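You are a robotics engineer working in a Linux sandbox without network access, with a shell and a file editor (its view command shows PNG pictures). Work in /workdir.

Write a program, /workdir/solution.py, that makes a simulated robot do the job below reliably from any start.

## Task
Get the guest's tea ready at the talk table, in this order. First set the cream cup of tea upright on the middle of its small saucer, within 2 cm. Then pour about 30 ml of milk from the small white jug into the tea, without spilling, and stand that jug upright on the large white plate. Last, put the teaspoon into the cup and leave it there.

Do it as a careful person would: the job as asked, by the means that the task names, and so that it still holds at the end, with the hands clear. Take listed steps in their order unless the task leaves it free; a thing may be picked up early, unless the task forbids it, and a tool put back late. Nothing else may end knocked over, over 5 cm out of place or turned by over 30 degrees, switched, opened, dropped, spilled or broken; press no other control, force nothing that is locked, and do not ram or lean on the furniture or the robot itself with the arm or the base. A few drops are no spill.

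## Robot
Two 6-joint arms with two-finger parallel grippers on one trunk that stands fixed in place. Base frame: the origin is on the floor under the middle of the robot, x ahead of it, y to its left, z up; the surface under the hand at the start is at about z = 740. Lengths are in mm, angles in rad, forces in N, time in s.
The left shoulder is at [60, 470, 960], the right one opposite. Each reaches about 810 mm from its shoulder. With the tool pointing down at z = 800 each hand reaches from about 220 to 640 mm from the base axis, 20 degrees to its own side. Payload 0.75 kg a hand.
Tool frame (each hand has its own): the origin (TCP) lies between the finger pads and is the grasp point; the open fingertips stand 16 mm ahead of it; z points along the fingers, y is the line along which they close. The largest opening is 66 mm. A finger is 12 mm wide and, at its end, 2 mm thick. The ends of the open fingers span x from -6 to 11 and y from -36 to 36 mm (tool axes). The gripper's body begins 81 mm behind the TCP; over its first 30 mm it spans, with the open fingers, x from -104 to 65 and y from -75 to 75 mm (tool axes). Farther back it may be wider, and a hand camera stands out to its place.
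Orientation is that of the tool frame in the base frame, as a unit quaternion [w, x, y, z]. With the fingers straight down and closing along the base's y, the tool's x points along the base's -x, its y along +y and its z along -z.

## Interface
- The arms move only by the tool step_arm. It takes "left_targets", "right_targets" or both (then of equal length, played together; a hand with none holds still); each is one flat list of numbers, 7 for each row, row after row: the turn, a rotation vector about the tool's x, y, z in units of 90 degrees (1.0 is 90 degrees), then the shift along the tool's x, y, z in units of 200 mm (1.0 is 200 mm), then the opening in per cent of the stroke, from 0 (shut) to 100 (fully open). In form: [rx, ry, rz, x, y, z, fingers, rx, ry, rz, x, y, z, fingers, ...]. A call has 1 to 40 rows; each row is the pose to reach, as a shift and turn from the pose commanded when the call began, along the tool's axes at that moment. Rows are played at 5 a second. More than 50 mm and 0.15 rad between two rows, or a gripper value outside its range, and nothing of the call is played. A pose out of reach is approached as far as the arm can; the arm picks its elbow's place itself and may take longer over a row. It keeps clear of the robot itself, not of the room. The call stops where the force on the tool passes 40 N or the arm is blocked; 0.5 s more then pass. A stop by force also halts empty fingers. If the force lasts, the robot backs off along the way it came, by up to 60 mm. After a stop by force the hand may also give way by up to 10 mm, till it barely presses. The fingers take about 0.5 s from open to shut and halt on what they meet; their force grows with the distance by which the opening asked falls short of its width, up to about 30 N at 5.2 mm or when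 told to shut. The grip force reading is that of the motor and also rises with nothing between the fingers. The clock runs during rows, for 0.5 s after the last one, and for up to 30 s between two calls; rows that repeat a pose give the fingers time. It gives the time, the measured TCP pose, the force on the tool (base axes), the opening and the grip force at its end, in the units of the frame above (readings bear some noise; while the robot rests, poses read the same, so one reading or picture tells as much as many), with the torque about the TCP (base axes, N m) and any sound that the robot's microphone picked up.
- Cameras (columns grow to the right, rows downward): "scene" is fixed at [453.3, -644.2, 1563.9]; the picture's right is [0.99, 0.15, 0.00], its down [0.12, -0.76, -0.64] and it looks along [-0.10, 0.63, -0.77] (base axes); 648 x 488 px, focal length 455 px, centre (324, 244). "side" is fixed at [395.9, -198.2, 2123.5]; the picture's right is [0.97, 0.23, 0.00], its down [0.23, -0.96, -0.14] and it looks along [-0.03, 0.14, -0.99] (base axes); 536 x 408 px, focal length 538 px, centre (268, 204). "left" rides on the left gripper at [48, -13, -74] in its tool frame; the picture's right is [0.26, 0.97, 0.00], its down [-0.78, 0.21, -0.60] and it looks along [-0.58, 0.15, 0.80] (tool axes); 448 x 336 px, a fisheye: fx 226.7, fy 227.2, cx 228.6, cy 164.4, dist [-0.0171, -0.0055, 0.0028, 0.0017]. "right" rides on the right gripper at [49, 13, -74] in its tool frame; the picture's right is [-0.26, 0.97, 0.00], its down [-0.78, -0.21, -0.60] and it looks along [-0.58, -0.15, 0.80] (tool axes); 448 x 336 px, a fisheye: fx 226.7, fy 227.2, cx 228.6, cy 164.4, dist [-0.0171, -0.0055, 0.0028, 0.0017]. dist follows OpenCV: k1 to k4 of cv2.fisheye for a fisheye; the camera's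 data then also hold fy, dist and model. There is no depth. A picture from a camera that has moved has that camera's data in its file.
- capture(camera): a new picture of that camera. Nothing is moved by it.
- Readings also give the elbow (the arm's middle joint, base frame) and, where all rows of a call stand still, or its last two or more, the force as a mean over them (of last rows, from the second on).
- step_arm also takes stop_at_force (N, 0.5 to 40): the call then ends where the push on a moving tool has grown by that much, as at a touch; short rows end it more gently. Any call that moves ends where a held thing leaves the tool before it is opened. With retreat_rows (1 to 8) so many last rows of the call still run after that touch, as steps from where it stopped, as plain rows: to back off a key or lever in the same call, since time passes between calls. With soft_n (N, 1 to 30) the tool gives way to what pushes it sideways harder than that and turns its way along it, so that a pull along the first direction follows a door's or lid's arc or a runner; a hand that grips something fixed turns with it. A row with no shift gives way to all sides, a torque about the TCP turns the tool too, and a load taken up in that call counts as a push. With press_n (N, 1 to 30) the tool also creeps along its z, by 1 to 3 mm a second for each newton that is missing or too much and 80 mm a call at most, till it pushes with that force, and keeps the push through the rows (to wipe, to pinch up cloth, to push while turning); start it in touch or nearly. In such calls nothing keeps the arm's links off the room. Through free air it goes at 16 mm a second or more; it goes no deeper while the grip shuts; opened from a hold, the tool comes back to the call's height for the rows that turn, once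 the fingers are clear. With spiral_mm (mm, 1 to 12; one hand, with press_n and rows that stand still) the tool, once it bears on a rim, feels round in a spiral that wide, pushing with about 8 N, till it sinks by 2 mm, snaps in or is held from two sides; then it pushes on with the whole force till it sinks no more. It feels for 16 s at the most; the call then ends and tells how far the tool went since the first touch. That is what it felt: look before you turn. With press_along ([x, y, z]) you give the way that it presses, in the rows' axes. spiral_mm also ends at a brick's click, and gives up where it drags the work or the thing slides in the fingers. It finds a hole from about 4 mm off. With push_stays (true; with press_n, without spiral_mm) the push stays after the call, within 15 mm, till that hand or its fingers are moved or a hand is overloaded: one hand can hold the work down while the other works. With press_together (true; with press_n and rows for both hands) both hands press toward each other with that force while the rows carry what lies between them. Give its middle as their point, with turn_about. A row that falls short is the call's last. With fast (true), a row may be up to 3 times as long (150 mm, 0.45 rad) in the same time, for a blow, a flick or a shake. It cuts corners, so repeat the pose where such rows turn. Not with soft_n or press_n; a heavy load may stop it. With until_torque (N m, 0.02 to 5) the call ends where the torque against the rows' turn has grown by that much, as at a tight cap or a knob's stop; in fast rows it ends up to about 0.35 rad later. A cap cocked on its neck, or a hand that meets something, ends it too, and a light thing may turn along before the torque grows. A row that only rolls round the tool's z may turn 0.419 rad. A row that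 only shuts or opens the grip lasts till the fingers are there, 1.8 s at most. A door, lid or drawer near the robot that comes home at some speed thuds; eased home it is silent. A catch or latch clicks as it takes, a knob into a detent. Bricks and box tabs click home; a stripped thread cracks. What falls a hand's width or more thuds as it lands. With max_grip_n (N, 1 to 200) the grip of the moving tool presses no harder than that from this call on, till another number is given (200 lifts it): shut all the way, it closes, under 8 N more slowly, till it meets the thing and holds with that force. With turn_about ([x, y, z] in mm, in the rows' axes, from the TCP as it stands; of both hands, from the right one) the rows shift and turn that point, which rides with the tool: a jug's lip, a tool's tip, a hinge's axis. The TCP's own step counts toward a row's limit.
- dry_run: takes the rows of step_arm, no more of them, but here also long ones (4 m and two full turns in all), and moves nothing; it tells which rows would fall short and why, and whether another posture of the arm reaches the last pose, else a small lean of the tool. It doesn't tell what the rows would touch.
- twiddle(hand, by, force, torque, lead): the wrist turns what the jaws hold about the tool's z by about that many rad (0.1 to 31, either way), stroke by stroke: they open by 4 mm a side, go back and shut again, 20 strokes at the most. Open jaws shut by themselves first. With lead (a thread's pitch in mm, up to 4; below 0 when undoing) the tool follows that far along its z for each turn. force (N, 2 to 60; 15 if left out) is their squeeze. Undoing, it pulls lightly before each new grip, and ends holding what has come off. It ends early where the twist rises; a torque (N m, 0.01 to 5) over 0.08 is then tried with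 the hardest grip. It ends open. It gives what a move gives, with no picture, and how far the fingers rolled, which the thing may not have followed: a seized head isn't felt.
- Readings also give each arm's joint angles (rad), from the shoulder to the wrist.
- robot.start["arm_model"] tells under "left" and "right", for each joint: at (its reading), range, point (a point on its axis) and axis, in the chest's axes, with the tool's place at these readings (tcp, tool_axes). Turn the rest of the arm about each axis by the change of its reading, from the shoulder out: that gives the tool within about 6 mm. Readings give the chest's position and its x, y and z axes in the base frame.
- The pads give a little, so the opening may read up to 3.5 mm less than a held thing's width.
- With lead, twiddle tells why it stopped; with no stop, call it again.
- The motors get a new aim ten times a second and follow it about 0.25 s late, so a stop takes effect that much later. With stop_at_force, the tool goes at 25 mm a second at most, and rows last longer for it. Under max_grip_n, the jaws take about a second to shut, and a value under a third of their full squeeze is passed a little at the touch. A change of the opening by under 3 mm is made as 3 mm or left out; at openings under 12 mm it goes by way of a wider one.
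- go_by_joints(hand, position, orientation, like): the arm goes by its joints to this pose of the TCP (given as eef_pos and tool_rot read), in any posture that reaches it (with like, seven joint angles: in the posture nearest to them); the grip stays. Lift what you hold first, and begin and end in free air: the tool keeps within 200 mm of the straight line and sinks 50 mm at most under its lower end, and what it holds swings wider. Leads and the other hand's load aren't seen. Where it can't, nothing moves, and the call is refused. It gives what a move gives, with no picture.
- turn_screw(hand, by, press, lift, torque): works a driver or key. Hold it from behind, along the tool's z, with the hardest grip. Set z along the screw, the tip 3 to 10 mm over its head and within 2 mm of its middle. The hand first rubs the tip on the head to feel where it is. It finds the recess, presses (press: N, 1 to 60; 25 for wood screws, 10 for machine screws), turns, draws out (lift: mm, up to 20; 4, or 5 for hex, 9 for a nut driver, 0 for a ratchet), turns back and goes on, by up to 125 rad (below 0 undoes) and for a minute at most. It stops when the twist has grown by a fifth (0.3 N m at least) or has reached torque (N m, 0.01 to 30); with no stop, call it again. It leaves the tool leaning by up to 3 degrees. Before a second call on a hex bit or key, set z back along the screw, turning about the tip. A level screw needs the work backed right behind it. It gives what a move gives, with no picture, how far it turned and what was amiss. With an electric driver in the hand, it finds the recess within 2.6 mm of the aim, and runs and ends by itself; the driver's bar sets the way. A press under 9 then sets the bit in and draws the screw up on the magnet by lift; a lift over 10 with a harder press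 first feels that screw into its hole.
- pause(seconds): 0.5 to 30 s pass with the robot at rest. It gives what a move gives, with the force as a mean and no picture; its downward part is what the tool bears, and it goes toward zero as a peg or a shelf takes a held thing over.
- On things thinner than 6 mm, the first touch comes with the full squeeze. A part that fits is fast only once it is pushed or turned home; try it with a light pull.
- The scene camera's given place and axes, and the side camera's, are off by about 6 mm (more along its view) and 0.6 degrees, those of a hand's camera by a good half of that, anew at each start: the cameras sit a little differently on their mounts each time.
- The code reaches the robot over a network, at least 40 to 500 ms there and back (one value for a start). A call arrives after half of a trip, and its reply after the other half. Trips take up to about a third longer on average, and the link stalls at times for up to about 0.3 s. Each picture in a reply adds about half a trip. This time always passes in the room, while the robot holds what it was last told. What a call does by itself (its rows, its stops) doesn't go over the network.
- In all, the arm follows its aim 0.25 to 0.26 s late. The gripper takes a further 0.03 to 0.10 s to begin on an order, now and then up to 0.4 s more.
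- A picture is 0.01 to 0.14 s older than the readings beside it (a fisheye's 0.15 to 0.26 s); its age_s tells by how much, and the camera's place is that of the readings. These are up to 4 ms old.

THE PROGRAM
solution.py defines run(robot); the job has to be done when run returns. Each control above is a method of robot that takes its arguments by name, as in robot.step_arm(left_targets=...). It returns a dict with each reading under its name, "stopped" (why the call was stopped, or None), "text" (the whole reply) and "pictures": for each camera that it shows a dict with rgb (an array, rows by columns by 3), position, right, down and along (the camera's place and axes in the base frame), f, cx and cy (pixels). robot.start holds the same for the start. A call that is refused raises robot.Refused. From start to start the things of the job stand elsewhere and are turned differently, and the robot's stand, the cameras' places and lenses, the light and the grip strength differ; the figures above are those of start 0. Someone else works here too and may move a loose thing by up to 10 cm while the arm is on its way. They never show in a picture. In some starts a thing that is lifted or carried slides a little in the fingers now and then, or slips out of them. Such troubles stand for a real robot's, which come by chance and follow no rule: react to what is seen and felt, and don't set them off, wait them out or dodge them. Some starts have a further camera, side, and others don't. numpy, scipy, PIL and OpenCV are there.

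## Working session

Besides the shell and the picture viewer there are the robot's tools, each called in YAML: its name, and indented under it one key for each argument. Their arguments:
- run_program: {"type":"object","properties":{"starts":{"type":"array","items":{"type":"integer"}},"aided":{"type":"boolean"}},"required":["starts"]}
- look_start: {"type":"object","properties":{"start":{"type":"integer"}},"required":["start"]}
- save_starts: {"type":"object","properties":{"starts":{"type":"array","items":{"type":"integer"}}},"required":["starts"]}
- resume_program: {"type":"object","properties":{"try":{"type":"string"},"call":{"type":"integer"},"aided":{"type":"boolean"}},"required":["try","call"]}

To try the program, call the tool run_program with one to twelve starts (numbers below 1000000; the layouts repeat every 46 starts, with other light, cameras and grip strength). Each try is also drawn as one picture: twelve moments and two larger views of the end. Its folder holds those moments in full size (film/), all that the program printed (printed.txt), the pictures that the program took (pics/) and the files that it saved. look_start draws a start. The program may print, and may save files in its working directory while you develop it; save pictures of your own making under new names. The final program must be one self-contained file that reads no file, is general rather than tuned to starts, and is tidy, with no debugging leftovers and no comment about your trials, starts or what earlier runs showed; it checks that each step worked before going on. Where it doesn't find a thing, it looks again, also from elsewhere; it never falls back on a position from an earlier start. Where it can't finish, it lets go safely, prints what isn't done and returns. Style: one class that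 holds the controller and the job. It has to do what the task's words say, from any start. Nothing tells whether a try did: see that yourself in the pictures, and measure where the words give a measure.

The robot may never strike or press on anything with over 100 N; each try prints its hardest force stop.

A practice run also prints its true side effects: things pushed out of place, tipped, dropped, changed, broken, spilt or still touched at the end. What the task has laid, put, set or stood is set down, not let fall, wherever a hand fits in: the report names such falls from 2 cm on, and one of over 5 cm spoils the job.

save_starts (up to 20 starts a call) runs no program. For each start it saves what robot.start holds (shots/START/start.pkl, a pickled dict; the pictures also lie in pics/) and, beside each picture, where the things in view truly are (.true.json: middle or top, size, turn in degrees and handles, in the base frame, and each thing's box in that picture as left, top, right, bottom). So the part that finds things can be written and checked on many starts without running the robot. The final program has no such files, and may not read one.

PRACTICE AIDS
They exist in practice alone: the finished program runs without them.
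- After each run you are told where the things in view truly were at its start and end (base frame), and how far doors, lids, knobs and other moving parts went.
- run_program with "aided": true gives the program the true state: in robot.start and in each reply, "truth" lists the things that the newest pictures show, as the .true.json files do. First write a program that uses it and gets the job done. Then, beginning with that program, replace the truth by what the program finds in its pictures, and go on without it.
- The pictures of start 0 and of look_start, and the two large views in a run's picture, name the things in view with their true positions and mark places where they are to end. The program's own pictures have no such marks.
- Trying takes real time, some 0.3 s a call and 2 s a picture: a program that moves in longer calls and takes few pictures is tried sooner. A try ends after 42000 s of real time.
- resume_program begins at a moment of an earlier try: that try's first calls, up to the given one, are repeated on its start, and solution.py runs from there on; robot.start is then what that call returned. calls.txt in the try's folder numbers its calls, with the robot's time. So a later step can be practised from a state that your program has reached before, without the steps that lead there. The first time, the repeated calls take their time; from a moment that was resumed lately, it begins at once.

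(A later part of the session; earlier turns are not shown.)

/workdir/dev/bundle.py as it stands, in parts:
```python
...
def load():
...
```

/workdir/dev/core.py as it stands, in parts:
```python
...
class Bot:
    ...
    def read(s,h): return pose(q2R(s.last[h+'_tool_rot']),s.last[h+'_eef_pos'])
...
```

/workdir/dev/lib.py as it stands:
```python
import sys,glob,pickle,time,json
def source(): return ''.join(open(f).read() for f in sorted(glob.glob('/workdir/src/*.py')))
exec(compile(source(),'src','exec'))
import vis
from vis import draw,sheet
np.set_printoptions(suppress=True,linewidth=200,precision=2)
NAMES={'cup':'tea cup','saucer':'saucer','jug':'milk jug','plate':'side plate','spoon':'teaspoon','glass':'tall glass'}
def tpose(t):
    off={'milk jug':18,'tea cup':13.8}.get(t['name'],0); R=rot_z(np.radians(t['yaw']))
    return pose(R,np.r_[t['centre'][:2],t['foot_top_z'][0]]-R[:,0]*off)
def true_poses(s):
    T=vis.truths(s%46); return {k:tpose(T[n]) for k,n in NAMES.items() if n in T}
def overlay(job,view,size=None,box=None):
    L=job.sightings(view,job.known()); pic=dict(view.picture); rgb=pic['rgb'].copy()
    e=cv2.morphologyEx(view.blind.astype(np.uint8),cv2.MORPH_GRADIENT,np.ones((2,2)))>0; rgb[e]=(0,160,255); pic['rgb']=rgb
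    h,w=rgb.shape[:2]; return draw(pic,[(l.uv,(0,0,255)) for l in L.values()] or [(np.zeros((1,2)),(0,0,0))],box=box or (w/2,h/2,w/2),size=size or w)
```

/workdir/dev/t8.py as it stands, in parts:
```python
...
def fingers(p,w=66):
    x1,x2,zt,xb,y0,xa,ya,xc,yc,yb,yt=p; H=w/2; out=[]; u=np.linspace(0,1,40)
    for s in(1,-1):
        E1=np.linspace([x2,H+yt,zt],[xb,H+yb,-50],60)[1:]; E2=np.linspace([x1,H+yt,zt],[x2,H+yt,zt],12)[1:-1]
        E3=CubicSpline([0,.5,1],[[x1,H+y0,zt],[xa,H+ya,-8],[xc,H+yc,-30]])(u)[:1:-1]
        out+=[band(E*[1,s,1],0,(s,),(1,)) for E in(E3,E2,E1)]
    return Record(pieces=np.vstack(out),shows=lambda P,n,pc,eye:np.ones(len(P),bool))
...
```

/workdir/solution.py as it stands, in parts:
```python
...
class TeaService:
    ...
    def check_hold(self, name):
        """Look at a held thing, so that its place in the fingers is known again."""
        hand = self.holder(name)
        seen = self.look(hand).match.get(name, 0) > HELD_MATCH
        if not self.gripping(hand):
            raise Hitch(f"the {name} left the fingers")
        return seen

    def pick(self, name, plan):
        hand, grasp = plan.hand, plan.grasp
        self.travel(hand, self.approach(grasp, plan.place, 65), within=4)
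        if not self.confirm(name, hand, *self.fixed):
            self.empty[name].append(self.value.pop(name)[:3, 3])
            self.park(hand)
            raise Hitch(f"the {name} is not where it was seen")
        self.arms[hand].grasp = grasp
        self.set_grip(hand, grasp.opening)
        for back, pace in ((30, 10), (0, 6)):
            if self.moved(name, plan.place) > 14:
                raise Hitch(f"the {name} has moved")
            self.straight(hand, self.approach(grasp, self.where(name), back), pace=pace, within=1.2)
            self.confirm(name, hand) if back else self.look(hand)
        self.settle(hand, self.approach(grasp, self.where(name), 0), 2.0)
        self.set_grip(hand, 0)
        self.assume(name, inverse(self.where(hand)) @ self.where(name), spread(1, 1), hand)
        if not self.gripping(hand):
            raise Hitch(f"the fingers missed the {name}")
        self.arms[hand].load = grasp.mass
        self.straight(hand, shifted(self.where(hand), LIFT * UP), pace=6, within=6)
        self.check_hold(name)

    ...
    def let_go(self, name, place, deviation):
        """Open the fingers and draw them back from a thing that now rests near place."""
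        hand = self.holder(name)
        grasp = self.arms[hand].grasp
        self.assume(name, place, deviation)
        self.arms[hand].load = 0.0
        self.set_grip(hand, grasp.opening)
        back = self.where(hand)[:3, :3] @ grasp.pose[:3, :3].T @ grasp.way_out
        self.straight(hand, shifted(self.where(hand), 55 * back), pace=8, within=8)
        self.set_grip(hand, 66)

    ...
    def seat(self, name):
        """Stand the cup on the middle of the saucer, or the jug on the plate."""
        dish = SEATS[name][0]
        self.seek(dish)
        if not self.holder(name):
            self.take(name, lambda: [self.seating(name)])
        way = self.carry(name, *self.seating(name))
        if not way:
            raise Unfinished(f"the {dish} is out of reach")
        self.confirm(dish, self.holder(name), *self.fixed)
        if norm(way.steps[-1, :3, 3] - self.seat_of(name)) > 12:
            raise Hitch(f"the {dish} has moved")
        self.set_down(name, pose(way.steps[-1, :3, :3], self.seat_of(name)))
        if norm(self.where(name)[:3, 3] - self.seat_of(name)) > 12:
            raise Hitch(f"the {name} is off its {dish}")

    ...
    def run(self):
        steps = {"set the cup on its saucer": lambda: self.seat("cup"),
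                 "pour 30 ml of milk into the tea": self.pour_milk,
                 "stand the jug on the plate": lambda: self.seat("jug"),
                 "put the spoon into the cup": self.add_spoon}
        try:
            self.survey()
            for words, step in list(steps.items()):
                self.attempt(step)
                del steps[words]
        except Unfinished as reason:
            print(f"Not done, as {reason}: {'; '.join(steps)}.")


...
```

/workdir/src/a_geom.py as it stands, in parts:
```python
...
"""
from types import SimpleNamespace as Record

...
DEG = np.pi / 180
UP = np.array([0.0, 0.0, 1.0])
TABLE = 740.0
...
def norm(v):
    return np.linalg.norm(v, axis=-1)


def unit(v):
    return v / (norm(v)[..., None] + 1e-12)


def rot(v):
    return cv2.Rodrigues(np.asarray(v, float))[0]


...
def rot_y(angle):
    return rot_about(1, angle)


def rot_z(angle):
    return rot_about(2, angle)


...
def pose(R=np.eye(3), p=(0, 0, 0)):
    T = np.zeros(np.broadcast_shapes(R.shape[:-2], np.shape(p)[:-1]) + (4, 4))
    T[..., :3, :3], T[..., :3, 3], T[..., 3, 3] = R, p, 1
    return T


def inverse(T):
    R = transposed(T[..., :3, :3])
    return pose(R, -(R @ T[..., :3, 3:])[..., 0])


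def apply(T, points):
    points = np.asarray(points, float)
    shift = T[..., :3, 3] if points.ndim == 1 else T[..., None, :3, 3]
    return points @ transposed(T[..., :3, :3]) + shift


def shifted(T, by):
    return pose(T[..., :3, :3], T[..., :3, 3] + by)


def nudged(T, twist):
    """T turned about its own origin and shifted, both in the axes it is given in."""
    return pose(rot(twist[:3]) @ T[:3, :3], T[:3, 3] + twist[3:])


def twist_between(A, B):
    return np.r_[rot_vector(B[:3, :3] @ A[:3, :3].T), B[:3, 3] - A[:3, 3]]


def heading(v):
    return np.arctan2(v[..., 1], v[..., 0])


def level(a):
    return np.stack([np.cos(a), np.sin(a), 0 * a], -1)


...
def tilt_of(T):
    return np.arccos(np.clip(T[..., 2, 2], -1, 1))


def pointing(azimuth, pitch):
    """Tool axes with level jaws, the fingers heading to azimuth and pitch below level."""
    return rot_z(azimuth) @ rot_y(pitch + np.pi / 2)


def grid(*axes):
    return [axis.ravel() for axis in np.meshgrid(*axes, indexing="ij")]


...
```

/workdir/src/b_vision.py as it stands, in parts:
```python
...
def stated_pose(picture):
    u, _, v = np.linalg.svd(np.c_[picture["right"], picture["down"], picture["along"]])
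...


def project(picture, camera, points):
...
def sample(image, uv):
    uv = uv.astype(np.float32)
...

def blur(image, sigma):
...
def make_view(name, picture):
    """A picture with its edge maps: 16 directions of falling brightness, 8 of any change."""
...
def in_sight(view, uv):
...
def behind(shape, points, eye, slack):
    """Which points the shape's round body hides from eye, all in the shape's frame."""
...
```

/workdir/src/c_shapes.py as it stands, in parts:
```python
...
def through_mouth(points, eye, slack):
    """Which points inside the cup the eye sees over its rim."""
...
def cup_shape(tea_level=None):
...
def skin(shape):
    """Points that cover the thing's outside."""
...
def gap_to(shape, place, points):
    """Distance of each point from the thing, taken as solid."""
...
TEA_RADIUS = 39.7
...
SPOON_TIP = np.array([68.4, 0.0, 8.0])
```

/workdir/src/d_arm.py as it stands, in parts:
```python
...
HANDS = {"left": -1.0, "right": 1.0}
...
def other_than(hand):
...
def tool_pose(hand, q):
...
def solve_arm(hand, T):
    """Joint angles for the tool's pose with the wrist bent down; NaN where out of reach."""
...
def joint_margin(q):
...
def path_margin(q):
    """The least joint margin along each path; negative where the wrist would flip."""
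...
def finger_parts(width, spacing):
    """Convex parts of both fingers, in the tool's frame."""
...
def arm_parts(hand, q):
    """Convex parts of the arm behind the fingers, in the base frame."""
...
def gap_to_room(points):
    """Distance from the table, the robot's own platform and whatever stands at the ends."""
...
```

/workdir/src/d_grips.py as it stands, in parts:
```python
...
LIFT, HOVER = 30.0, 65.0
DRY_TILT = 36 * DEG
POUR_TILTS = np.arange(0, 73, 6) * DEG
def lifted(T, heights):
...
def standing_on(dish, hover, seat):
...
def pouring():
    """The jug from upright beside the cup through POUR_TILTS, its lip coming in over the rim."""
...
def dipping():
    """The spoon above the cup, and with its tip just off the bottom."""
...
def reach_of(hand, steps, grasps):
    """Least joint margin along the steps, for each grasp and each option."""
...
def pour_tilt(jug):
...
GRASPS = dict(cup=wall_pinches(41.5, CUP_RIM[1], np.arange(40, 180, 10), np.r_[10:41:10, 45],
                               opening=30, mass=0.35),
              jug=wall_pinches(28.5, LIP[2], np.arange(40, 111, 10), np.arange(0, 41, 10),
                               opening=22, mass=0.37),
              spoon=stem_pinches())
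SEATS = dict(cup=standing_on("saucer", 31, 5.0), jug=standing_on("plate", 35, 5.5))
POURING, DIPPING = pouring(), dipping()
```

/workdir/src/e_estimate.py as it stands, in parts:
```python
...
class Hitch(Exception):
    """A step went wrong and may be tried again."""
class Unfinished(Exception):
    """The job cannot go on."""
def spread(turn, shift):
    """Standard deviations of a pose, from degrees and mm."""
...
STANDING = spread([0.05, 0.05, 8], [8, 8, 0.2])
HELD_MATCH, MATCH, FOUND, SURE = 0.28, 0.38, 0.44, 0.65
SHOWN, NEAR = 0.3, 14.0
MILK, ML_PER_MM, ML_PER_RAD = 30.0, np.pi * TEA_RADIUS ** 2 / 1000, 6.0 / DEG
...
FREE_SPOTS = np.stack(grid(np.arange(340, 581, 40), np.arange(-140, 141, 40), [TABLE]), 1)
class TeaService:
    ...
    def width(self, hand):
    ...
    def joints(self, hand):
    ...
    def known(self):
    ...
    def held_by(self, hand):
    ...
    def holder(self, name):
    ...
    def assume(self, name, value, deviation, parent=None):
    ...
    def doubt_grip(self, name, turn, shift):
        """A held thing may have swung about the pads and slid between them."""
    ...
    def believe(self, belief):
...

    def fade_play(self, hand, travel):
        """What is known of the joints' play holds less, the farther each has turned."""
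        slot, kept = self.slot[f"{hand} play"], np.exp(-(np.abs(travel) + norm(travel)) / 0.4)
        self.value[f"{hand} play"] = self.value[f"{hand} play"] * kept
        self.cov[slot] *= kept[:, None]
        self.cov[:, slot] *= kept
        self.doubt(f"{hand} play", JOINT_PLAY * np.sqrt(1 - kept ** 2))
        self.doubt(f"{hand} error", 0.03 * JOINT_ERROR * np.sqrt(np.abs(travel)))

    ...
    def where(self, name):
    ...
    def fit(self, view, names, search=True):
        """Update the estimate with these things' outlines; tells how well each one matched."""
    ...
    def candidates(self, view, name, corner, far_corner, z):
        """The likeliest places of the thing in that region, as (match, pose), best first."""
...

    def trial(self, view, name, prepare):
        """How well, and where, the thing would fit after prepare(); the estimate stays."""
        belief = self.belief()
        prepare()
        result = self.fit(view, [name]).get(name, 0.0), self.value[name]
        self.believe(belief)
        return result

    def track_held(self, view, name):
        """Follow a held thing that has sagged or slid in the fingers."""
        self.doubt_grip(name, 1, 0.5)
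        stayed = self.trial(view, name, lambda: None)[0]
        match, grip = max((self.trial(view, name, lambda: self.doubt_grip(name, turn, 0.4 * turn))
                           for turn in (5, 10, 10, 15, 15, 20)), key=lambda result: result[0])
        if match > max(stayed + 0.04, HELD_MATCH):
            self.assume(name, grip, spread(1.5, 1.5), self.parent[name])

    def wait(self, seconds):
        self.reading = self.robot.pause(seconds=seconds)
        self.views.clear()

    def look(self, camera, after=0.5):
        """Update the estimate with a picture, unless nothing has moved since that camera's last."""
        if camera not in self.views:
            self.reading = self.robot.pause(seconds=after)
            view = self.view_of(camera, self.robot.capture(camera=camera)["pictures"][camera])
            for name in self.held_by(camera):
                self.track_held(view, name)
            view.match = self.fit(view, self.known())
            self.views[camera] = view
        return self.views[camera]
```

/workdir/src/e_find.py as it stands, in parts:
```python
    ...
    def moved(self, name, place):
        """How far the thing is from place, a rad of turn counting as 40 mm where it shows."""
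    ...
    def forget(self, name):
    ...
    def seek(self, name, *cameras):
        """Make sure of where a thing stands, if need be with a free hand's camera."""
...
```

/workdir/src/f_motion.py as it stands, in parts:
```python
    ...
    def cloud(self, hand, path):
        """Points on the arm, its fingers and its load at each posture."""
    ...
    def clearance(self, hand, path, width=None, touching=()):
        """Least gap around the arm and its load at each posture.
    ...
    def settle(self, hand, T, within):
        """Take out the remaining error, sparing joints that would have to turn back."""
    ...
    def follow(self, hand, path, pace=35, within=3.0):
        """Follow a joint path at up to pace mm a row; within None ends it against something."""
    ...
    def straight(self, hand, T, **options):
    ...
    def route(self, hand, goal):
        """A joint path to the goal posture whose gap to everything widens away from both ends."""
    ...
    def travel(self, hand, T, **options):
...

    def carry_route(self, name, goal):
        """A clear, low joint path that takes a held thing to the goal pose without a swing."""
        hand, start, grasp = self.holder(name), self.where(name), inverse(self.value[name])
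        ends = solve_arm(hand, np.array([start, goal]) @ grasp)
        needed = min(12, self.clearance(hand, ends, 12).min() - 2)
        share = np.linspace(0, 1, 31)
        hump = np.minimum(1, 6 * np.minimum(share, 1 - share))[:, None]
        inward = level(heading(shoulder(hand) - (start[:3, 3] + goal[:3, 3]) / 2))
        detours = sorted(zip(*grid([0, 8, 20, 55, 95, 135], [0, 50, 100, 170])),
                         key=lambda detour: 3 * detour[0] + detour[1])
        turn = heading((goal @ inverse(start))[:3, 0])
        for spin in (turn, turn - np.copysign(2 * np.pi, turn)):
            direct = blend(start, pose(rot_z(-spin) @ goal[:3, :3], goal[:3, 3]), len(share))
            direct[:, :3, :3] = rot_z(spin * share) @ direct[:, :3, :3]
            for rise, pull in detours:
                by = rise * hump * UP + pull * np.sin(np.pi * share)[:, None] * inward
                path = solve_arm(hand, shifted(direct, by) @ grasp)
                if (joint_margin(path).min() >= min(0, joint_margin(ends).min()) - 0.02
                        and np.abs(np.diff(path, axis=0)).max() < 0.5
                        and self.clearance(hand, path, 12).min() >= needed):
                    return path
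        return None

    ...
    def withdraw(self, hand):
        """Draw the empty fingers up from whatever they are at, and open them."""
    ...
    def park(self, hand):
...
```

```bash
cd /workdir && python3 - <<'E'
p='/workdir/src/f_motion.py'; s=open(p).read()
s=s.replace('''    def carry_route(self, name, goal):
        """A clear, low joint path that takes a held thing to the goal pose without a swing."""
        hand, start, grasp = self.holder(name), self.where(name), inverse(self.value[name])
''','''    def carry_route(self, name, start, goal):
        """A clear, low joint path that takes a held thing from pose to pose without a swing."""
        hand, grasp = self.holder(name), inverse(self.value[name])
''')
open(p,'w').write(s)
p='/workdir/src/a_geom.py'; s=open(p).read()
s=s.replace('from types import','from contextlib import contextmanager, suppress\nfrom itertools import islice\nfrom types import')
open(p,'w').write(s)
p='/workdir/src/e_estimate.py'; s=open(p).read()
s=s.replace('''    def fade_play(''','''    @contextmanager
    def supposing(self, name, value=None, parent=None):
        """Try out a place for the thing; the estimate is as before afterwards."""
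        belief = self.belief()
        if value is not None:
            self.assume(name, value, STANDING, parent)
        try:
            yield
        finally:
            self.believe(belief)

    def fade_play(''')
a=s.index('    def trial('); b=s.index('    def wait(')
s=s[:a]+'''    def track_held(self, view, name):
        """Follow a held thing that has sagged or slid in the fingers."""
        def trial(turn):
            with self.supposing(name):
                self.doubt_grip(name, turn, 0.4 * turn)
                return self.fit(view, [name]).get(name, 0.0), self.value[name]

        self.doubt_grip(name, 1, 0.5)
        match, grip = max(map(trial, (5, 10, 10, 15, 15, 20)), key=lambda result: result[0])
        if match > max(trial(0)[0] + 0.04, HELD_MATCH):
            self.assume(name, grip, spread(1.5, 1.5), self.holder(name))

'''+s[s.index('    def look(self, camera, after'):]
open(p,'w').write(s)
p='/workdir/src/e_find.py'; s=open(p).read()
s=s.replace('''            belief = self.belief()
            if place is not None:
                self.assume(name, place, STANDING)
            matches = [self.fit(view, [name]).get(name, 0.0) for view in views]
            result = 0.7 * max(matches) + 0.3 * sum(matches) - handicap, matches, self.belief()
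            self.believe(belief)
            return result
''','''            with self.supposing(name, place):
                matches = [self.fit(view, [name]).get(name, 0.0) for view in views]
                return 0.7 * max(matches) + 0.3 * sum(matches) - handicap, matches, self.belief()
''')
open(p,'w').write(s)
p='/workdir/src/d_grips.py'; s=open(p).read()
s=s.replace("POURING, DIPPING = pouring(), dipping()","POURING, DIPPING, ON_TABLE = pouring(), dipping(), standing_on(None, LIFT, 0)")
open(p,'w').write(s)
E
cat > src/g_plan.py <<'E'

    # ------------------------------------------------------------ planning

    def steps_of(self, goal):
        return shifted(goal.steps, self.where(goal.on)[:3, 3])

    def way_to(self, name, start, goal):
        """The easiest of the goal's options for a held thing: the path there, and its steps."""
        hand, grasp, steps = self.holder(name), inverse(self.value[name]), self.steps_of(goal)
        q = solve_arm(hand, steps @ grasp)
        ease = path_margin(q)
        effort = np.abs(np.nan_to_num(q[:, 0] - solve_arm(hand, start @ grasp))).sum(1)
        clear = (i for i in np.argsort(0.06 * effort - np.minimum(ease, 0.3))
                 if ease[i] > -0.04 and self.clearance(hand, q[i], 12, goal.touching).min() > 4)
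        for i in islice(clear, 3):
            path = self.carry_route(name, start, steps[i, 0])
            if path is not None:
                return Record(path=path, steps=steps[i])
        return None

    def plan(self, name, *goals):
        """A hand and a grasp that take the standing thing through each goal in turn."""
        family, descent = GRASPS[name], lifted(self.where(name), [HOVER, LIFT, 0])
        options = []
        for hand in HANDS:
            ease = reach_of(hand, descent[None], family.poses)[:, 0]
            for goal in goals:
                reach = reach_of(hand, self.steps_of(goal), family.poses[ease > 0]).max(1)
                ease[ease > 0] = np.minimum(ease[ease > 0], reach - 0.03)
            options += [Record(cost=cost - min(margin, 0.3), hand=hand, grasp=grasp)
                        for cost, margin, grasp in zip(family.costs, ease, family.poses) if margin > 0]
        clear = (plan for plan in sorted(options, key=lambda plan: plan.cost)
                 if self.clearance(plan.hand, solve_arm(plan.hand, descent @ plan.grasp),
                                   family.opening, [name]).min() > 8)
        for plan in islice(clear, 25):
            with self.supposing(name, inverse(plan.grasp), plan.hand):
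                start = descent[1]
                for goal in goals:
                    way = self.way_to(name, start, goal)
                    if not way:
                        break
                    start = way.steps[0]
                else:
                    return plan
        return None

    def bare_table(self, name):
        """The goal of standing the thing anywhere on the free middle of the table."""
        gaps = np.min([gap_to(self.shapes[other], self.where(other), FREE_SPOTS + 15 * UP)
                       for other in self.known() if other != name], 0)
        spots = FREE_SPOTS[gaps > min(norm(skin(self.shapes[name])[:, :2]).max() + 15, gaps.max() - 1)]
        steps = np.concatenate([shifted(ON_TABLE.steps, spot) for spot in spots])
        return Record(on=None, steps=steps, touching=ON_TABLE.touching)

    def relay(self, name, goal):
        """A stop on the table from where a new grasp, by either hand, reaches the goal."""
        def ease(steps):
            """How easily one grasp serves both each stop and these steps."""
            poses, best = GRASPS[name].poses, -1
            for hand in HANDS:
                able = reach_of(hand, steps, poses).max(1, keepdims=True)
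                both = np.minimum(reach_of(hand, stops, poses[able[:, 0] > 0]), able[able[:, 0] > 0])
                best = np.maximum(best, both.max(0, initial=-1))
            return best

        hand, here, stops = self.holder(name), self.where(name), self.bare_table(name).steps
        to_stop = (reach_of(hand, stops, inverse(self.value[name])[None])[0] if hand
                   else ease(here[None, None]))
        both = np.minimum(np.minimum(to_stop, ease(self.steps_of(goal))), 0.25)
        order = np.argsort(norm(stops[:, -1, :3, 3] - here[:3, 3]) / 5000 - both)
        for i in order[both[order] > 0][:40:3]:
            stop = Record(on=None, steps=stops[[i]], touching=ON_TABLE.touching)
            with self.supposing(name, stops[i, -1]):
                onward = self.plan(name, goal)
            if onward and (self.way_to(name, here, stop) if hand else self.plan(name, stop)):
                return stop
        raise Unfinished(f"no hand can take the {name} to the {goal.on}")

    def vantage(self, hand, target, distance, elevation, others=None):
        """Bring the hand's camera to a free view of the target, clear of the other arm's postures."""
        mount, other = self.value[f"{hand} camera"], other_than(hand)
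        azimuth, dip, roll, far = grid(
            np.arange(36) * 10 * DEG, elevation + np.array([-8, 0, 8, 16]) * DEG,
            np.arange(8) * 45 * DEG, distance * np.array([1, 1.2, 1.45, 1.75, 2.1, 2.5]))
        sight, ray = pointing(azimuth, dip) @ rot_z(roll), unit(mount[:3, 2] + UP)
        R = sight @ rot(unit(np.cross(ray, UP)) * np.arccos(ray[2]))
        back = -far[:, None] * sight[:, :, 2]
        q = solve_arm(hand, pose(R, target + back - R @ mount[:3, 3]))
        cost = (3 * far / distance + 4 * np.abs(dip - elevation) + 0.3 * np.abs(np.sin(roll))
                + 0.2 * np.abs(np.nan_to_num(q) - self.joints(hand)).sum(1))
        others = np.vstack([self.joints(other)] + ([] if others is None else [others]))
        obstacles = cKDTree(self.cloud(other, others).reshape(-1, 3))

        def apart(points, gap):
            return obstacles.query(points, distance_upper_bound=gap)[0].min() >= gap

        free = (i for i in np.argsort(cost) if joint_margin(q[i]) > 0.05
                and apart(target + np.linspace(60 / far[i], 1, 16)[:, None] * back[i], 24)
                and apart(self.cloud(hand, q[i]), 40) and self.clearance(hand, q[[i]])[0] > 25)
        for i in islice(free, 6):
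            path = self.route(hand, q[i])
            if path is not None:
                self.follow(hand, path, within=12)
                return True
        return False
E
cat > src/h_job.py <<'E'

    # ------------------------------------------------------------ taking and setting down

    def gripping(self, name):
        low, high = GRASPS[name].widths
        return low <= self.width(self.holder(name)) <= high

    def check_hold(self, name):
        """Look at a held thing, so that its place in the fingers is known again."""
        self.look(self.holder(name))
        if not self.gripping(name):
            raise Hitch(f"the {name} left the fingers")

    def pick(self, name, plan):
        hand, planned = plan.hand, self.where(name)

        def above(height):
            return lifted(self.where(name), height) @ plan.grasp

        self.park(other_than(hand))
        self.travel(hand, above(HOVER), within=6)
        for height, pace in ((LIFT, 10), (0, 6)):
            if not self.confirm(name, hand, *self.fixed) or self.moved(name, planned) > NEAR:
                raise Hitch(f"the {name} is not where it was seen")
            if height:
                self.set_grip(hand, GRASPS[name].opening)
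            self.straight(hand, above(height), pace=pace, within=1.5)
        self.look(hand)
        self.settle(hand, above(0), 2.0)
        self.set_grip(hand, 0)
        self.assume(name, inverse(self.where(hand)) @ self.where(name), spread(1, 1), hand)
        if not self.gripping(name):
            raise Hitch(f"the fingers missed the {name}")
        self.arms[hand].load = GRASPS[name].mass
        self.straight(hand, lifted(self.where(hand), LIFT), pace=6, within=6)
        self.check_hold(name)

    def move_held(self, name, place, **options):
        self.straight(self.holder(name), place @ inverse(self.value[name]), **options)

    def carry(self, name, goal):
        """Carry a held thing to the goal's first step; tells the steps, or None if there is no way."""
        way = self.way_to(name, self.where(name), goal)
        if not way:
            return None
        self.follow(self.holder(name), way.path, pace=14)
        self.check_hold(name)
        return way.steps

    def let_go(self, name, place, deviation):
        """Open the fingers and draw them back from a thing that now rests near place."""
        hand = self.holder(name)
        self.assume(name, place, deviation)
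        self.arms[hand].load = 0.0
        self.set_grip(hand, GRASPS[name].opening)
        self.withdraw(hand)

    def upright(self, name, z):
        T = self.where(name)
        return pose(rot_z(heading(T[:3, 0])), [*T[:2, 3], z])

    def set_down(self, name, place):
        hand = self.holder(name)
        self.move_held(name, lifted(place, 8), pace=6, within=2.5)
        self.check_hold(name)
        for depth in (1.5, 4, 7):
            self.move_held(name, lifted(place, -depth), pace=4, within=None)
            self.check_hold(name)
            if self.where(name)[2, 3] < place[2, 3] + 2.5:
                break
        self.let_go(name, self.upright(name, place[2, 3]), spread([1, 1, 5], [4, 4, 1]))
        self.look(hand)
        self.park(hand)

    def bring(self, name, goal, *later):
        """Get the thing to the goal's first step, if need be by way of a stop on the table."""
        for _ in range(3):
            self.seek(goal.on)
            if not self.holder(name):
                self.seek(name)
                self.pick(name, later and self.plan(name, goal, *later) or self.plan(name, goal)
                          or self.plan(name, self.relay(name, goal)))
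            aim = self.where(goal.on)[:3, 3]
            steps = self.carry(name, goal)
            if steps is None:
                self.set_down(name, self.carry(name, self.relay(name, goal))[-1])
                continue
            self.seek(goal.on, self.holder(name))
            shift = self.where(goal.on)[:3, 3] - aim
            if norm(shift) < NEAR:
                return shifted(steps, shift)
        raise Hitch(f"the {name} did not get to the {goal.on}")

    # ------------------------------------------------------------ the job

    def seated(self, name):
        seat = self.steps_of(SEATS[name])[0, -1]
        return not self.holder(name) and norm((self.where(name) - seat)[:3, 3]) < 12

    def seat(self, name):
        """Stand the cup on the middle of the saucer, or the jug on the plate."""
        goal = SEATS[name]
        if name not in self.value or goal.on not in self.value or not self.seated(name):
            self.set_down(name, self.bring(name, goal)[-1])
        self.seek(name)
        self.seek(goal.on)
        if not self.seated(name):
            raise Hitch(f"the {name} is off its {goal.on}")

    def tea_level(self, view, eye):
        """Height of the tea where it meets the far wall, seen from eye in the cup's frame."""
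        z, around = np.arange(34, 66, 0.1), heading(-eye[:3, 3]) + np.linspace(-54, 54, 55) * DEG
        wall = (TEA_RADIUS * level(around) + z[:, None, None] * UP).reshape(-1, 3)
        uv, to_jug = project(view.picture, eye, wall), inverse(self.where("jug")) @ self.where("cup")
        seen = (in_sight(view, uv) & through_mouth(wall, eye[:3, 3], 4.5)
                & ~behind(self.shapes["jug"], apply(to_jug, wall), apply(to_jug, eye[:3, 3]), 8))
        colours = sample(blur(view.rgb, 0.5), uv.reshape(len(z), -1, 2))
        colours = np.ma.array(colours, mask=np.repeat(~seen, 3))
        steps = colours[16:] - colours[:-16]
        change = norm(np.ma.median(steps, 1).filled(0)) * (steps[..., 0].count(1) > 14)
        z, peak = z[8:-8], change.argmax()
        if change[peak] < 7:
            raise Hitch("the tea's level cannot be seen")
        weight = np.maximum(change - 0.6 * change[peak], 0) * (np.abs(z - z[peak]) < 2.5)
        return weight @ z / weight.sum()

    def tilt_jug(self, steps, end, pace):
        """Tilt the jug along the pouring steps, from where it truly is."""
        hand, jug = self.holder("jug"), self.where("jug")
        share = np.clip(np.linspace(pour_tilt(jug), end, 12), 0, POUR_TILTS[-1]) / POUR_TILTS[1]
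        index = np.minimum(share.astype(int), len(steps) - 2)
        poses = [nudged(steps[i], part * twist_between(steps[i], steps[i + 1]))
                 for i, part in zip(index, share - index)]
        astray = twist_between(poses[0], jug)
        poses = [nudged(T, left * astray) for T, left in zip(poses, np.linspace(1, 0, len(poses)))]
        self.follow(hand, solve_arm(hand, poses @ inverse(self.value["jug"])), pace=pace, within=9)

    def pour_watched(self, steps, watcher):
        """Tilt in small steps, while the other hand's camera reads how far the tea has risen."""
        first = self.look(watcher, after=1.5)
        seen_from = inverse(self.where("cup")) @ self.where(f"{watcher} camera")
        self.shapes["cup"] = cup_shape()

        def measure(after):
            self.doubt_grip("jug", 1, 0.5)
            view = self.look(watcher, after)
            if view.match.get("cup", 0) < HELD_MATCH:
                raise Hitch("the cup is not to be seen")
            if view.match.get("jug", 0) < MATCH or not self.gripping("jug"):
                self.check_hold("jug")
            drift = inverse(stated_pose(first.picture)) @ stated_pose(view.picture)
            height = self.tea_level(view, seen_from @ drift)
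            self.tea_before = self.tea_before or height
            self.poured = (height - self.tea_before) * ML_PER_MM

        measure(0)
        self.tilt_jug(steps, DRY_TILT, 12)
        self.check_hold("jug")
        for _ in range(25):
            tilt = pour_tilt(self.where("jug"))
            if self.poured > MILK - 2 or tilt > POUR_TILTS[-1] - DEG:
                break
            more = np.clip((MILK - self.poured) / ML_PER_RAD, 0.6 * DEG, 4 * DEG)
            self.tilt_jug(steps, tilt + more, 6)
            measure(2.5 if self.poured > 4 else 1.0)
        self.tilt_jug(steps, 0, 14)
        measure(0.5)

    def pour_milk(self):
        steps = self.bring("jug", POURING, SEATS["jug"])
        hand, watcher = self.holder("jug"), other_than(self.holder("jug"))
        sweep = solve_arm(hand, steps @ inverse(self.value["jug"]))
        if not self.vantage(watcher, self.where("cup")[:3, 3] + 70 * UP, 170, 43 * DEG,
                            sweep[joint_margin(sweep) > -1]):
            raise Hitch("no camera can watch the tea")
        try:
            self.pour_watched(steps, watcher)
        except Hitch:
            if self.gripping("jug"):
                self.tilt_jug(steps, 0, 14)
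            raise
        self.park(watcher)
        if self.poured < MILK - 6:
            raise Hitch(f"only {self.poured:.0f} ml of milk went into the tea")

    def add_spoon(self):
        steps = self.bring("spoon", DIPPING)
        hand = self.holder("spoon")
        self.move_held("spoon", steps[0], pace=7, within=3)
        self.move_held("spoon", steps[-1], pace=7, within=None)
        if not self.gripping("spoon"):
            raise Hitch("the spoon left the fingers")
        leaning = rot_z(heading(steps[-1, :3, 0])) @ rot_y(52 * DEG)
        tip = apply(steps[-1], SPOON_TIP) + 6 * level(heading(steps[-1, :3, 0])) - 3 * UP
        self.let_go("spoon", pose(leaning, tip - leaning @ SPOON_TIP), spread([20, 20, 20], 8))
        seen = any(self.look(camera).match.get("spoon", 0) > MATCH for camera in (hand, *self.fixed))
        self.park(hand)
        if not seen:
            self.forget("spoon")
            raise Hitch("the spoon is not to be seen in the cup")

    def recover(self):
        """Open a hand that has lost its thing, and take the free hands out of the way."""
        for hand in HANDS:
            for name in self.held_by(hand):
                if not self.gripping(name):
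                    self.let_go(name, self.upright(name, TABLE + 2), spread([3, 3, 12], [12, 12, 3]))
            if not self.held_by(hand):
                self.park(hand)

    def attempt(self, step):
        for turn in range(5):
            try:
                if turn:
                    self.recover()
                return step()
            except Hitch as hitch:
                reason = hitch
        raise Unfinished(reason)

    def put_things_down(self):
        for name in [name for hand in HANDS for name in self.held_by(hand)]:
            steps = self.carry(name, self.bare_table(name))
            self.set_down(name, self.upright(name, TABLE) if steps is None else steps[-1])

    def run(self):
        steps = {"set the cup on its saucer": lambda: self.seat("cup"),
                 "pour 30 ml of milk into the tea": self.pour_milk,
                 "stand the jug on the plate": lambda: self.seat("jug"),
                 "put the spoon into the cup": self.add_spoon}
        try:
            self.attempt(self.survey)
            for words, step in list(steps.items()):
                self.attempt(step)
                del steps[words]
        except Unfinished as reason:
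            with suppress(Unfinished):
                self.attempt(lambda: (self.recover(), self.put_things_down()))
            print(f"Not done, as {reason}: {'; '.join(steps)}.")
E
cat > dev/dry.py <<'E'
from lib import *
# kinematic dry run of the whole job: ideal perception, sagging grips, optional moved thing
class Dry(TeaService):
    def __init__(j,s,seed):
        r=pickle.load(open(f'/workdir/shots/{s}/start.pkl','rb')); super().__init__(Record(start=r)); j.reading=dict(r); TP=true_poses(s); j.log=[]; j.rows=0; j.minclear=99; j.rng=g=np.random.default_rng(seed+1000*s); j.top=0
        if 'glass' not in TP: TP['glass']=j.candidates(make_view('scene',r['pictures']['scene']),'glass',(600,-250),(800,-30),TABLE)[0][1]
        for n,T in TP.items(): j.assume(n,T,STANDING)
        if seed:
            n=list(NAMES)[g.integers(5)]
            for _ in range(200):
                T=nudged(TP[n],np.r_[0,0,g.uniform(-.4,.4),g.uniform(30,100)*level(g.uniform(0,6.3))]); P=apply(T,skin(j.shapes[n])); P[:,2]=TABLE+15
                if min(gap_to(j.shapes[o],TP[o],P).min() for o in TP if o!=n)>15 and P[:,0].min()>215 and norm(T[:2,3])<max(640,norm(TP[n][:2,3])): j.assume(n,T,STANDING); j.log.append(f'[{n}->{T[0,3]:.0f},{T[1,3]:.0f}]'); break
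    def survey(j):
        for h in HANDS: j.park(h)
    def drive(j,h,P,learn=True):
        assert np.isfinite(P).all(); j.rows+=len(P)+5; j.reading[h+'_joint angles']=np.insert(P[-1],2,0); j.views.clear()
        for n in j.held_by(h):
            if n!='spoon': T=tool_pose(h,P)@j.value[n]; j.top=max(j.top,T[tilt_of(T)<.15,2,3].max(initial=0)-TABLE)
    def set_grip(j,h,w): j.reading[h+'_grip_width']=max(w,5); j.rows+=6
    def look(j,c,after=0): return Record(match={k:.7 for k in j.shapes})
    def confirm(j,*a): return True
    def pick(j,n,p):
        z=p.grasp[:3,2]; j.log.append(f'{n}:{p.hand[0]}{np.arcsin(-z[2])/DEG:.0f}'); super().pick(n,p)
        if n!='spoon':
            T=j.where(n); G=j.where(p.hand); c=G[:3,3]; ax=unit(np.cross(T[:3,3]-c,-UP)); R=rot(ax*j.rng.uniform(3,7)*DEG+UP*j.rng.normal(0,4)*DEG); j.value[n]=inverse(G)@pose(R,c-R@c)@T
    def pour_watched(j,steps,w):
        e=j.where(w+' camera')[:3,3]-j.where('cup')[:3,3]-70*UP; h=j.holder('jug'); j.log.append(f'watch{norm(e):.0f}/{np.arcsin(unit(e)[2])/DEG:.0f} m{path_margin(solve_arm(h,steps@inverse(j.value["jug"]))):.2f}')
        for t in(36,45,55,66,0): j.tilt_jug(steps,t*DEG,12)
        j.poured=30
    def attempt(j,step):
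        def f():
            try: return step()
            except Hitch as e: j.log.append(f'HITCH({e})'); raise
        return super().attempt(f)
if __name__=='__main__':
    import io,contextlib
    for seed in eval(sys.argv[2]) if len(sys.argv)>2 else [0]:
      for s in eval(sys.argv[1]):
        j=Dry(s,seed); t=time.time(); o=io.StringIO()
        with contextlib.redirect_stdout(o): j.run()
        print(s,seed,' '.join(j.log),f'top{j.top:.0f} {j.rows/5:.0f}s cpu{time.time()-t:.0f}',o.getvalue().strip()[:70],flush=True)
E
cd dev; export OMP_NUM_THREADS=1; (python3 dry.py "range(0,18)" > /tmp/a.txt 2>&1 &  python3 dry.py "range(18,36)" > /tmp/b.txt 2>&1; wait); cut -c1-260 /tmp/a.txt /tmp/b.txt
```

```text
0 0 cup:l60 jug:r80 HITCH(no camera can watch the tea) HITCH(no camera can watch the tea) HITCH(no camera can watch the tea) HITCH(no camera can watch the tea) HITCH(no camera can watch the tea) top38 115s cpu2 Not done, as no camera can watch the tea: pour 30
1 0 cup:l60 jug:r70 HITCH(no camera can watch the tea) HITCH(no camera can watch the tea) HITCH(no camera can watch the tea) HITCH(no camera can watch the tea) HITCH(no camera can watch the tea) top38 121s cpu1 Not done, as no camera can watch the tea: pour 30
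2 0 cup:l70 jug:r80 HITCH(no camera can watch the tea) HITCH(no camera can watch the tea) HITCH(no camera can watch the tea) HITCH(no camera can watch the tea) HITCH(no camera can watch the tea) top38 122s cpu1 Not done, as no camera can watch the tea: pour 30
3 0 cup:l60 jug:r80 HITCH(no camera can watch the tea) HITCH(no camera can watch the tea) HITCH(no camera can watch the tea) HITCH(no camera can watch the tea) HITCH(no camera can watch the tea) top48 150s cpu1 Not done, as no camera can watch the tea: pour 30
4 0 cup:l50 jug:r70 HITCH(no camera can watch the tea) HITCH(no camera can watch the tea) HITCH(no camera can watch the tea) HITCH(no camera can watch the tea) HITCH(no camera can watch the tea) top38 125s cpu1 Not done, as no camera can watch the tea: pour 30
5 0 cup:r50 jug:r70 HITCH(no camera can watch the tea) HITCH(no camera can watch the tea) HITCH(no camera can watch the tea) HITCH(no camera can watch the tea) HITCH(no camera can watch the tea) top35 121s cpu1 Not done, as no camera can watch the tea: pour 30
6 0 cup:r60 jug:r80 HITCH(no camera can watch the tea) HITCH(no camera can watch the tea) HITCH(no camera can watch the tea) HITCH(no camera can watch the tea) HITCH(no camera can watch the tea) top31 126s cpu1 Not done, as no camera can watch the tea: pour 30
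7 0 cup:l80 cup:r50 jug:r80 jug:r70 HITCH(no camera can watch the tea) HITCH(no camera can watch the tea) HITCH(no camera can watch the tea) HITCH(no camera can watch the tea) HITCH(no camera can watch the tea) top31 217s cpu4 Not done, as no camera can watch 
8 0 cup:l50 jug:r60 HITCH(no camera can watch the tea) HITCH(no camera can watch the tea) HITCH(no camera can watch the tea) HITCH(no camera can watch the tea) HITCH(no camera can watch the tea) top38 111s cpu1 Not done, as no camera can watch the tea: pour 30
9 0 cup:l60 jug:r70 HITCH(no camera can watch the tea) HITCH(no camera can watch the tea) HITCH(no camera can watch the tea) HITCH(no camera can watch the tea) HITCH(no camera can watch the tea) top38 131s cpu1 Not done, as no camera can watch the tea: pour 30
10 0 cup:l50 jug:r80 jug:l60 watch204/35 m0.04 jug:r50 spoon:r90 top35 357s cpu5 
11 0 cup:l70 jug:r60 jug:r70 HITCH(no camera can watch the tea) HITCH(no camera can watch the tea) HITCH(no camera can watch the tea) HITCH(no camera can watch the tea) HITCH(no camera can watch the tea) top38 184s cpu3 Not done, as no camera can watch the tea
12 0 cup:l60 jug:r60 jug:l50 HITCH(no camera can watch the tea) HITCH(no camera can watch the tea) HITCH(no camera can watch the tea) HITCH(no camera can watch the tea) HITCH(no camera can watch the tea) top31 198s cpu3 Not done, as no camera can watch the tea
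13 0 cup:l60 jug:r70 watch170/35 m0.02 spoon:l80 top42 231s cpu1 
14 0 cup:r60 jug:r70 watch246/35 m0.38 spoon:r90 top41 223s cpu1 
15 0 cup:l50 jug:r60 jug:l70 watch204/43 m0.13 jug:r70 spoon:l80 top42 415s cpu3 
16 0 cup:l50 jug:r60 HITCH(no camera can watch the tea) HITCH(no camera can watch the tea) HITCH(no camera can watch the tea) HITCH(no camera can watch the tea) HITCH(no camera can watch the tea) top122 116s cpu2 Not done, as no camera can watch the tea: pour 
17 0 cup:l50 jug:r80 watch170/35 m0.30 spoon:r70 top38 233s cpu1 
18 0 cup:l60 jug:r80 watch247/35 m0.39 spoon:r80 top42 237s cpu1 
19 0 cup:l70 jug:r80 jug:l50 HITCH(no camera can watch the tea) HITCH(no camera can watch the tea) HITCH(no camera can watch the tea) HITCH(no camera can watch the tea) HITCH(no camera can watch the tea) top31 181s cpu4 Not done, as no camera can watch the tea
20 0 cup:l60 jug:r70 HITCH(no camera can watch the tea) HITCH(no camera can watch the tea) HITCH(no camera can watch the tea) HITCH(no camera can watch the tea) HITCH(no camera can watch the tea) top31 126s cpu1 Not done, as no camera can watch the tea: pour 3
21 0 cup:l50 jug:r70 jug:r80 HITCH(no camera can watch the tea) HITCH(no camera can watch the tea) HITCH(no camera can watch the tea) HITCH(no camera can watch the tea) HITCH(no camera can watch the tea) top38 182s cpu3 Not done, as no camera can watch the tea
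22 0 cup:l50 jug:r80 jug:l70 watch170/35 m0.15 jug:r50 spoon:l90 top42 360s cpu4 
23 0 cup:l60 jug:r80 HITCH(no camera can watch the tea) HITCH(no camera can watch the tea) HITCH(no camera can watch the tea) HITCH(no camera can watch the tea) HITCH(no camera can watch the tea) top48 149s cpu2 Not done, as no camera can watch the tea: pour 3
24 0 cup:l70 jug:r60 jug:l60 watch247/35 m0.32 jug:r60 spoon:l90 top50 333s cpu4 
25 0 cup:l70 jug:r80 watch204/35 m0.30 spoon:r70 top38 252s cpu1 
26 0 cup:l60 jug:r70 HITCH(no camera can watch the tea) HITCH(no camera can watch the tea) HITCH(no camera can watch the tea) HITCH(no camera can watch the tea) HITCH(no camera can watch the tea) top31 124s cpu1 Not done, as no camera can watch the tea: pour 3
27 0 cup:l70 jug:r70 HITCH(no camera can watch the tea) HITCH(no camera can watch the tea) HITCH(no camera can watch the tea) HITCH(no camera can watch the tea) HITCH(no camera can watch the tea) top49 121s cpu1 Not done, as no camera can watch the tea: pour 3
28 0 cup:l60 jug:r80 watch204/43 m0.30 top42 199s cpu2 Not done, as no hand can take the spoon to the cup: put the spoon into
29 0 cup:l60 jug:r80 HITCH(no camera can watch the tea) HITCH(no camera can watch the tea) HITCH(no camera can watch the tea) HITCH(no camera can watch the tea) HITCH(no camera can watch the tea) top31 127s cpu2 Not done, as no camera can watch the tea: pour 3
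30 0 cup:r60 jug:r80 watch246/35 m0.28 spoon:r90 top54 232s cpu1 
31 0 cup:l60 jug:r50 jug:r50 jug:r50 watch247/35 m0.07 spoon:r80 top41 371s cpu4 
32 0 cup:l60 jug:r80 watch170/35 m0.34 spoon:r80 top42 280s cpu1 
33 0 cup:l60 jug:r80 HITCH(no camera can watch the tea) HITCH(no camera can watch the tea) HITCH(no camera can watch the tea) HITCH(no camera can watch the tea) HITCH(no camera can watch the tea) top48 117s cpu1 Not done, as no camera can watch the tea: pour 3
34 0 cup:l60 jug:r70 jug:r70 jug:r70 HITCH(the jug did not get to the cup) jug:r70 jug:r70 jug:r70 HITCH(the jug did not get to the cup) jug:r70 jug:r70 jug:r70 HITCH(the jug did not get to the cup) jug:r70 jug:r70 jug:r70 HITCH(the jug did not get to the cup)
35 0 cup:l60 jug:r70 watch204/43 m0.20 spoon:l90 top41 255s cpu1 
```

```bash
cd /workdir/dev && export OMP_NUM_THREADS=1 && cat > w3.py <<'E'
from dry import *
class D(Dry):
    def vantage(self, hand, target, distance, elevation, others=None):
        mount, other = self.value[f"{hand} camera"], other_than(hand)
        azimuth, dip, roll, far = grid(np.arange(36) * 10 * DEG, np.array([35,43,51,59]) * DEG, np.arange(8) * 45 * DEG, distance * np.array([1, 1.2, 1.45, 1.75, 2.1, 2.5]))
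        sight, ray = pointing(azimuth, dip) @ rot_z(roll), unit(mount[:3, 2] + UP)
        R = sight @ rot(unit(np.cross(ray, UP)) * np.arccos(ray[2])); back = -far[:, None] * sight[:, :, 2]
        q = solve_arm(hand, pose(R, target + back - R @ mount[:3, 3])); ok=np.flatnonzero(joint_margin(q)>.05)
        A=cKDTree(self.cloud(other, others).reshape(-1, 3)); W=cKDTree(self.cloud(other, others[6:12]).reshape(-1, 3))
        sh=np.linspace(0,1,30); 
        s=np.array([(W.query(target+sh[:,None]*back[i])[0]>np.minimum(9+.1*sh*far[i],28)).all() for i in ok]); a=np.array([A.query(self.cloud(hand,q[i])[::2],distance_upper_bound=60)[0].min()>35 for i in ok]); c=self.clearance(hand,q[ok])>25
        T=tool_pose(other,others[9])@self.value['jug']; g=ok[s&a&c]
        azs=lambda m:''.join('#' if (np.round(azimuth[m]/DEG)==(k+180)%360).any() else '.' for k in range(0,360,10))
        print(hand,target[:2].round(),'jug side %.0f'%(heading(T[:3,0])/DEG%360),'hand side %.0f'%(heading(tool_pose(other,others[9])[:3,3]-150*tool_pose(other,others[9])[:3,2]-target)/DEG%360),len(ok),s.sum(),a.sum(),c.sum(),len(g),far[g].min() if len(g) else '',azs(ok),azs(ok[s])); raise KeyboardInterrupt
    def carry(j,n,goal):
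        r=super().carry(n,goal)
        if r is None and j.verbose:
            h=j.holder(n); q=solve_arm(h,j.steps_of(goal)@inverse(j.value[n])); e=path_margin(q); o=np.argsort(-e)[:4]; print('   no way',n,h,e[o],[j.clearance(h,q[i],12,goal.touching).min().round() for i in o if e[i]>-.1])
        return r
for s in eval(sys.argv[1]):
    j=D(s,0); j.verbose=1; print(s,end=' ')
    try: j.run()
    except KeyboardInterrupt: pass
E
python3 w3.py "[0,1,2,3,4,5,6,8,9,11,12,16,19,21,31,34]" | cut -c1-220 | head -40
```

```text
0 left [475. -15.] jug side 90 hand side 241 2030 168 427 1706 21 425.0 .....##################............. ...............###..................
1 left [512.  31.] jug side 105 hand side 242 2100 8 546 1766 8 425.0 ....####################............ ................#...................
2 left [442.  17.] jug side 105 hand side 256 2419 16 700 2048 1 246.5 ..######################............ ..###...............................
3 left [503. -10.] jug side 90 hand side 240 1913 130 389 1615 19 425.0 .....##################............. ...............###..................
4 left [550. -30.] jug side 90 hand side 231 1476 33 363 1270 7 425.0 .......##############............... ...............#....................
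5 left [549. -27.] jug side 105 hand side 244 1493 53 252 1177 5 425.0 .......##############............... ................##..................
6 left [ 517. -113.] jug side 105 hand side 254 1134 47 289 1045 7 425.0 .......#############................ .................###................
8 left [517. -46.] jug side 135 hand side 259 1565 33 459 1505 11 246.5 ......###############............... ......###..........##...............
9 left [517.  20.] jug side 90 hand side 233 2013 73 439 1663 15 425.0 .....###################............ ...............##...................
11    no way jug right [0.16 0.16 0.16 0.11] [np.float64(2.0), np.float64(2.0), np.float64(2.0), np.float64(2.0)]
left [436.   5.] jug side 105 hand side 250 2380 70 481 1959 14 246.5 ..######################............ ..###...........##..................
12    no way jug right [-0.21 -9.   -9.   -9.  ] []
right [554.  89.] jug side 240 hand side 154 1087 14 243 1026 0  .................#############...... .................##.................
16 left [451. -73.] jug side 135 hand side 266 1750 68 390 1416 21 297.5 .....################............... .....####..........#................
19    no way jug right [-9. -9. -9. -9.] []
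right [477. 145.] jug side 240 hand side 296 1125 9 93 951 0  ..................############...... ..................#.................
21    no way jug right [0.41 0.39 0.39 0.27] [np.float64(1.0), np.float64(-2.0), np.float64(-2.0), np.float64(-1.0)]
left [479. -62.] jug side 105 hand side 250 1654 0 523 1466 0  .....################............... ....................................
31    no way jug right [-0.18 -0.18 -9.   -9.  ] []
   no way jug right [-0.17 -0.17 -9.   -9.  ] []
left [500.  19.] jug side 135 hand side 221 2086 112 503 1912 25 246.5 ....####################............ ....#####...........###.............
34    no way jug right [ 0.13  0.07 -0.1  -0.1 ] [np.float64(-2.0), np.float64(1.0)]
   no way jug right [ 0.14  0.09 -0.07 -0.07] [np.float64(-2.0), np.float64(1.0), np.float64(-2.0), np.float64(-2.0)]
   no way jug right [ 0.13  0.08 -0.08 -0.08] [np.float64(-2.0), np.float64(1.0), np.float64(-2.0), np.float64(-2.0)]
   no way jug right [ 0.12  0.04 -0.12 -0.16] [np.float64(-2.0), np.float64(1.0)]
   no way jug right [ 0.13  0.11 -0.04 -0.04] [np.float64(-2.0), np.float64(1.0), np.float64(-2.0), np.float64(-2.0)]
   no way jug right [ 0.14  0.1  -0.06 -0.06] [np.float64(-2.0), np.float64(1.0), np.float64(-2.0), np.float64(-2.0)]
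   no way jug right [ 0.13  0.06 -0.12 -0.12] [np.float64(-2.0), np.float64(1.0)]
   no way jug right [ 0.13  0.08 -0.09 -0.09] [np.float64(-2.0), np.float64(1.0), np.float64(-2.0), np.float64(-2.0)]
   no way jug right [ 0.13  0.07 -0.08 -0.09] [np.float64(-2.0), np.float64(1.0), np.float64(3.0), np.float64(-2.0)]
   no way jug right [ 0.14  0.1  -0.05 -0.05] [np.float64(-2.0), np.float64(1.0), np.float64(-2.0), np.float64(-2.0)]
   no way jug right [ 0.13  0.09 -0.08 -0.08] [np.float64(-2.0), np.float64(1.0), np.float64(-2.0), np.float64(-2.0)]
   no way jug right [ 0.12  0.05 -0.11 -0.14] [np.float64(-2.0), np.float64(1.0)]
   no way jug right [ 0.12  0.05 -0.11 -0.14] [np.float64(-2.0), np.float64(1.0)]
   no way jug right [ 0.13  0.09 -0.06 -0.06] [np.float64(-2.0), np.float64(1.0), np.float64(-2.0), np.float64(-2.0)]
   no way jug right [ 0.13  0.06 -0.11 -0.11] [np.float64(-2.0), np.float64(1.0)]
Not done, as the jug did not get to the cup: pour 30 ml of milk into the tea; stand the jug on the plate; put the spoon into the cup.
```

```bash
cd /workdir/dev && export OMP_NUM_THREADS=1 && cat > w4.py <<'E'
from dry import *
class D(Dry):
    def carry(j,n,goal):
        r=super().carry(n,goal)
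        if r is None:
            h=j.holder(n); q=solve_arm(h,j.steps_of(goal)@inverse(j.value[n])); e=path_margin(q); i=e.argmax()
            if e[i]<-.04: return r
            T=tool_pose(h,q[i]); parts=dict(zip(['body','block','cam','wrist','upper','fore'],arm_parts(h,q[i]))); parts['fing']=apply(T,np.vstack(finger_parts(12,14))); parts['jug']=apply(T@j.value[n],skin(j.shapes[n]))
            for pn,P in parts.items():
                for o in j.known():
                    g=gap_to_room(P).min(-1) if o==n else gap_to(j.shapes[o],j.where(o),P).min(-1)
                    if g.min()<14: print(pn,'room' if o==n else o,g.round().astype(int))
            z=inverse(j.value[n]); print('grasp p',z[:3,3],'z',z[:3,2],'x',z[:3,0]); raise KeyboardInterrupt
        return r
for s in eval(sys.argv[1]):
    j=D(s,0); print(s)
    try: j.run()
    except KeyboardInterrupt: pass
E
python3 w4.py "[11,21,34]" | cut -c1-220 | head -40; python3 - <<'E'
from dry import *
j=Dry(28,0); T=j.where('spoon'); print(T[:3,3],heading(T[:3,0])/DEG,'grip at',apply(T,[-28,0,0]))
for h in HANDS:
  for g in GRASPS['spoon'].poses:
    q=solve_arm(h,lifted(T,[65,30,0])@g)
    if path_margin(q)>0: print(h,(T@g)[:3,2],(T@g)[:3,0],round(path_margin(q),2),j.clearance(h,q,26,['spoon']).round())
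E
```

```text
11
body cup [109 106 101  96  90  82  71  60  48  36  24  15  10]
cam cup [79 74 69 65 60 53 44 35 26 16  9  8  2]
jug cup [44 38 31 24 18 13 10 10 12 11 11 12 13]
grasp p [17.89 22.19 97.72] z [ 0.39 -0.31 -0.87] x [-0.75  0.44 -0.5 ]
21
jug cup [45 40 34 27  4  1 10 10 12 11 11 12 13]
jug plate [ 12  20  28  36  60 103 148 149 149 150 151 152 153]
grasp p [ -0.03 -28.93  94.95] z [-0.33  0.17 -0.93] x [-0.91  0.2   0.36]
34
jug cup [33 29 25 20 -2 13 10 10 12 11 11 12 13]
grasp p [18.81 21.42 97.  ] z [ 0.21 -0.28 -0.94] x [-0.7   0.63 -0.34]
[236.  41. 740.] 98.0 grip at [239.9   13.27 740.  ]Traceback (most recent call last):
  File "<stdin>", line 6, in <module>
TypeError: type numpy.ndarray doesn't define __round__ method
```

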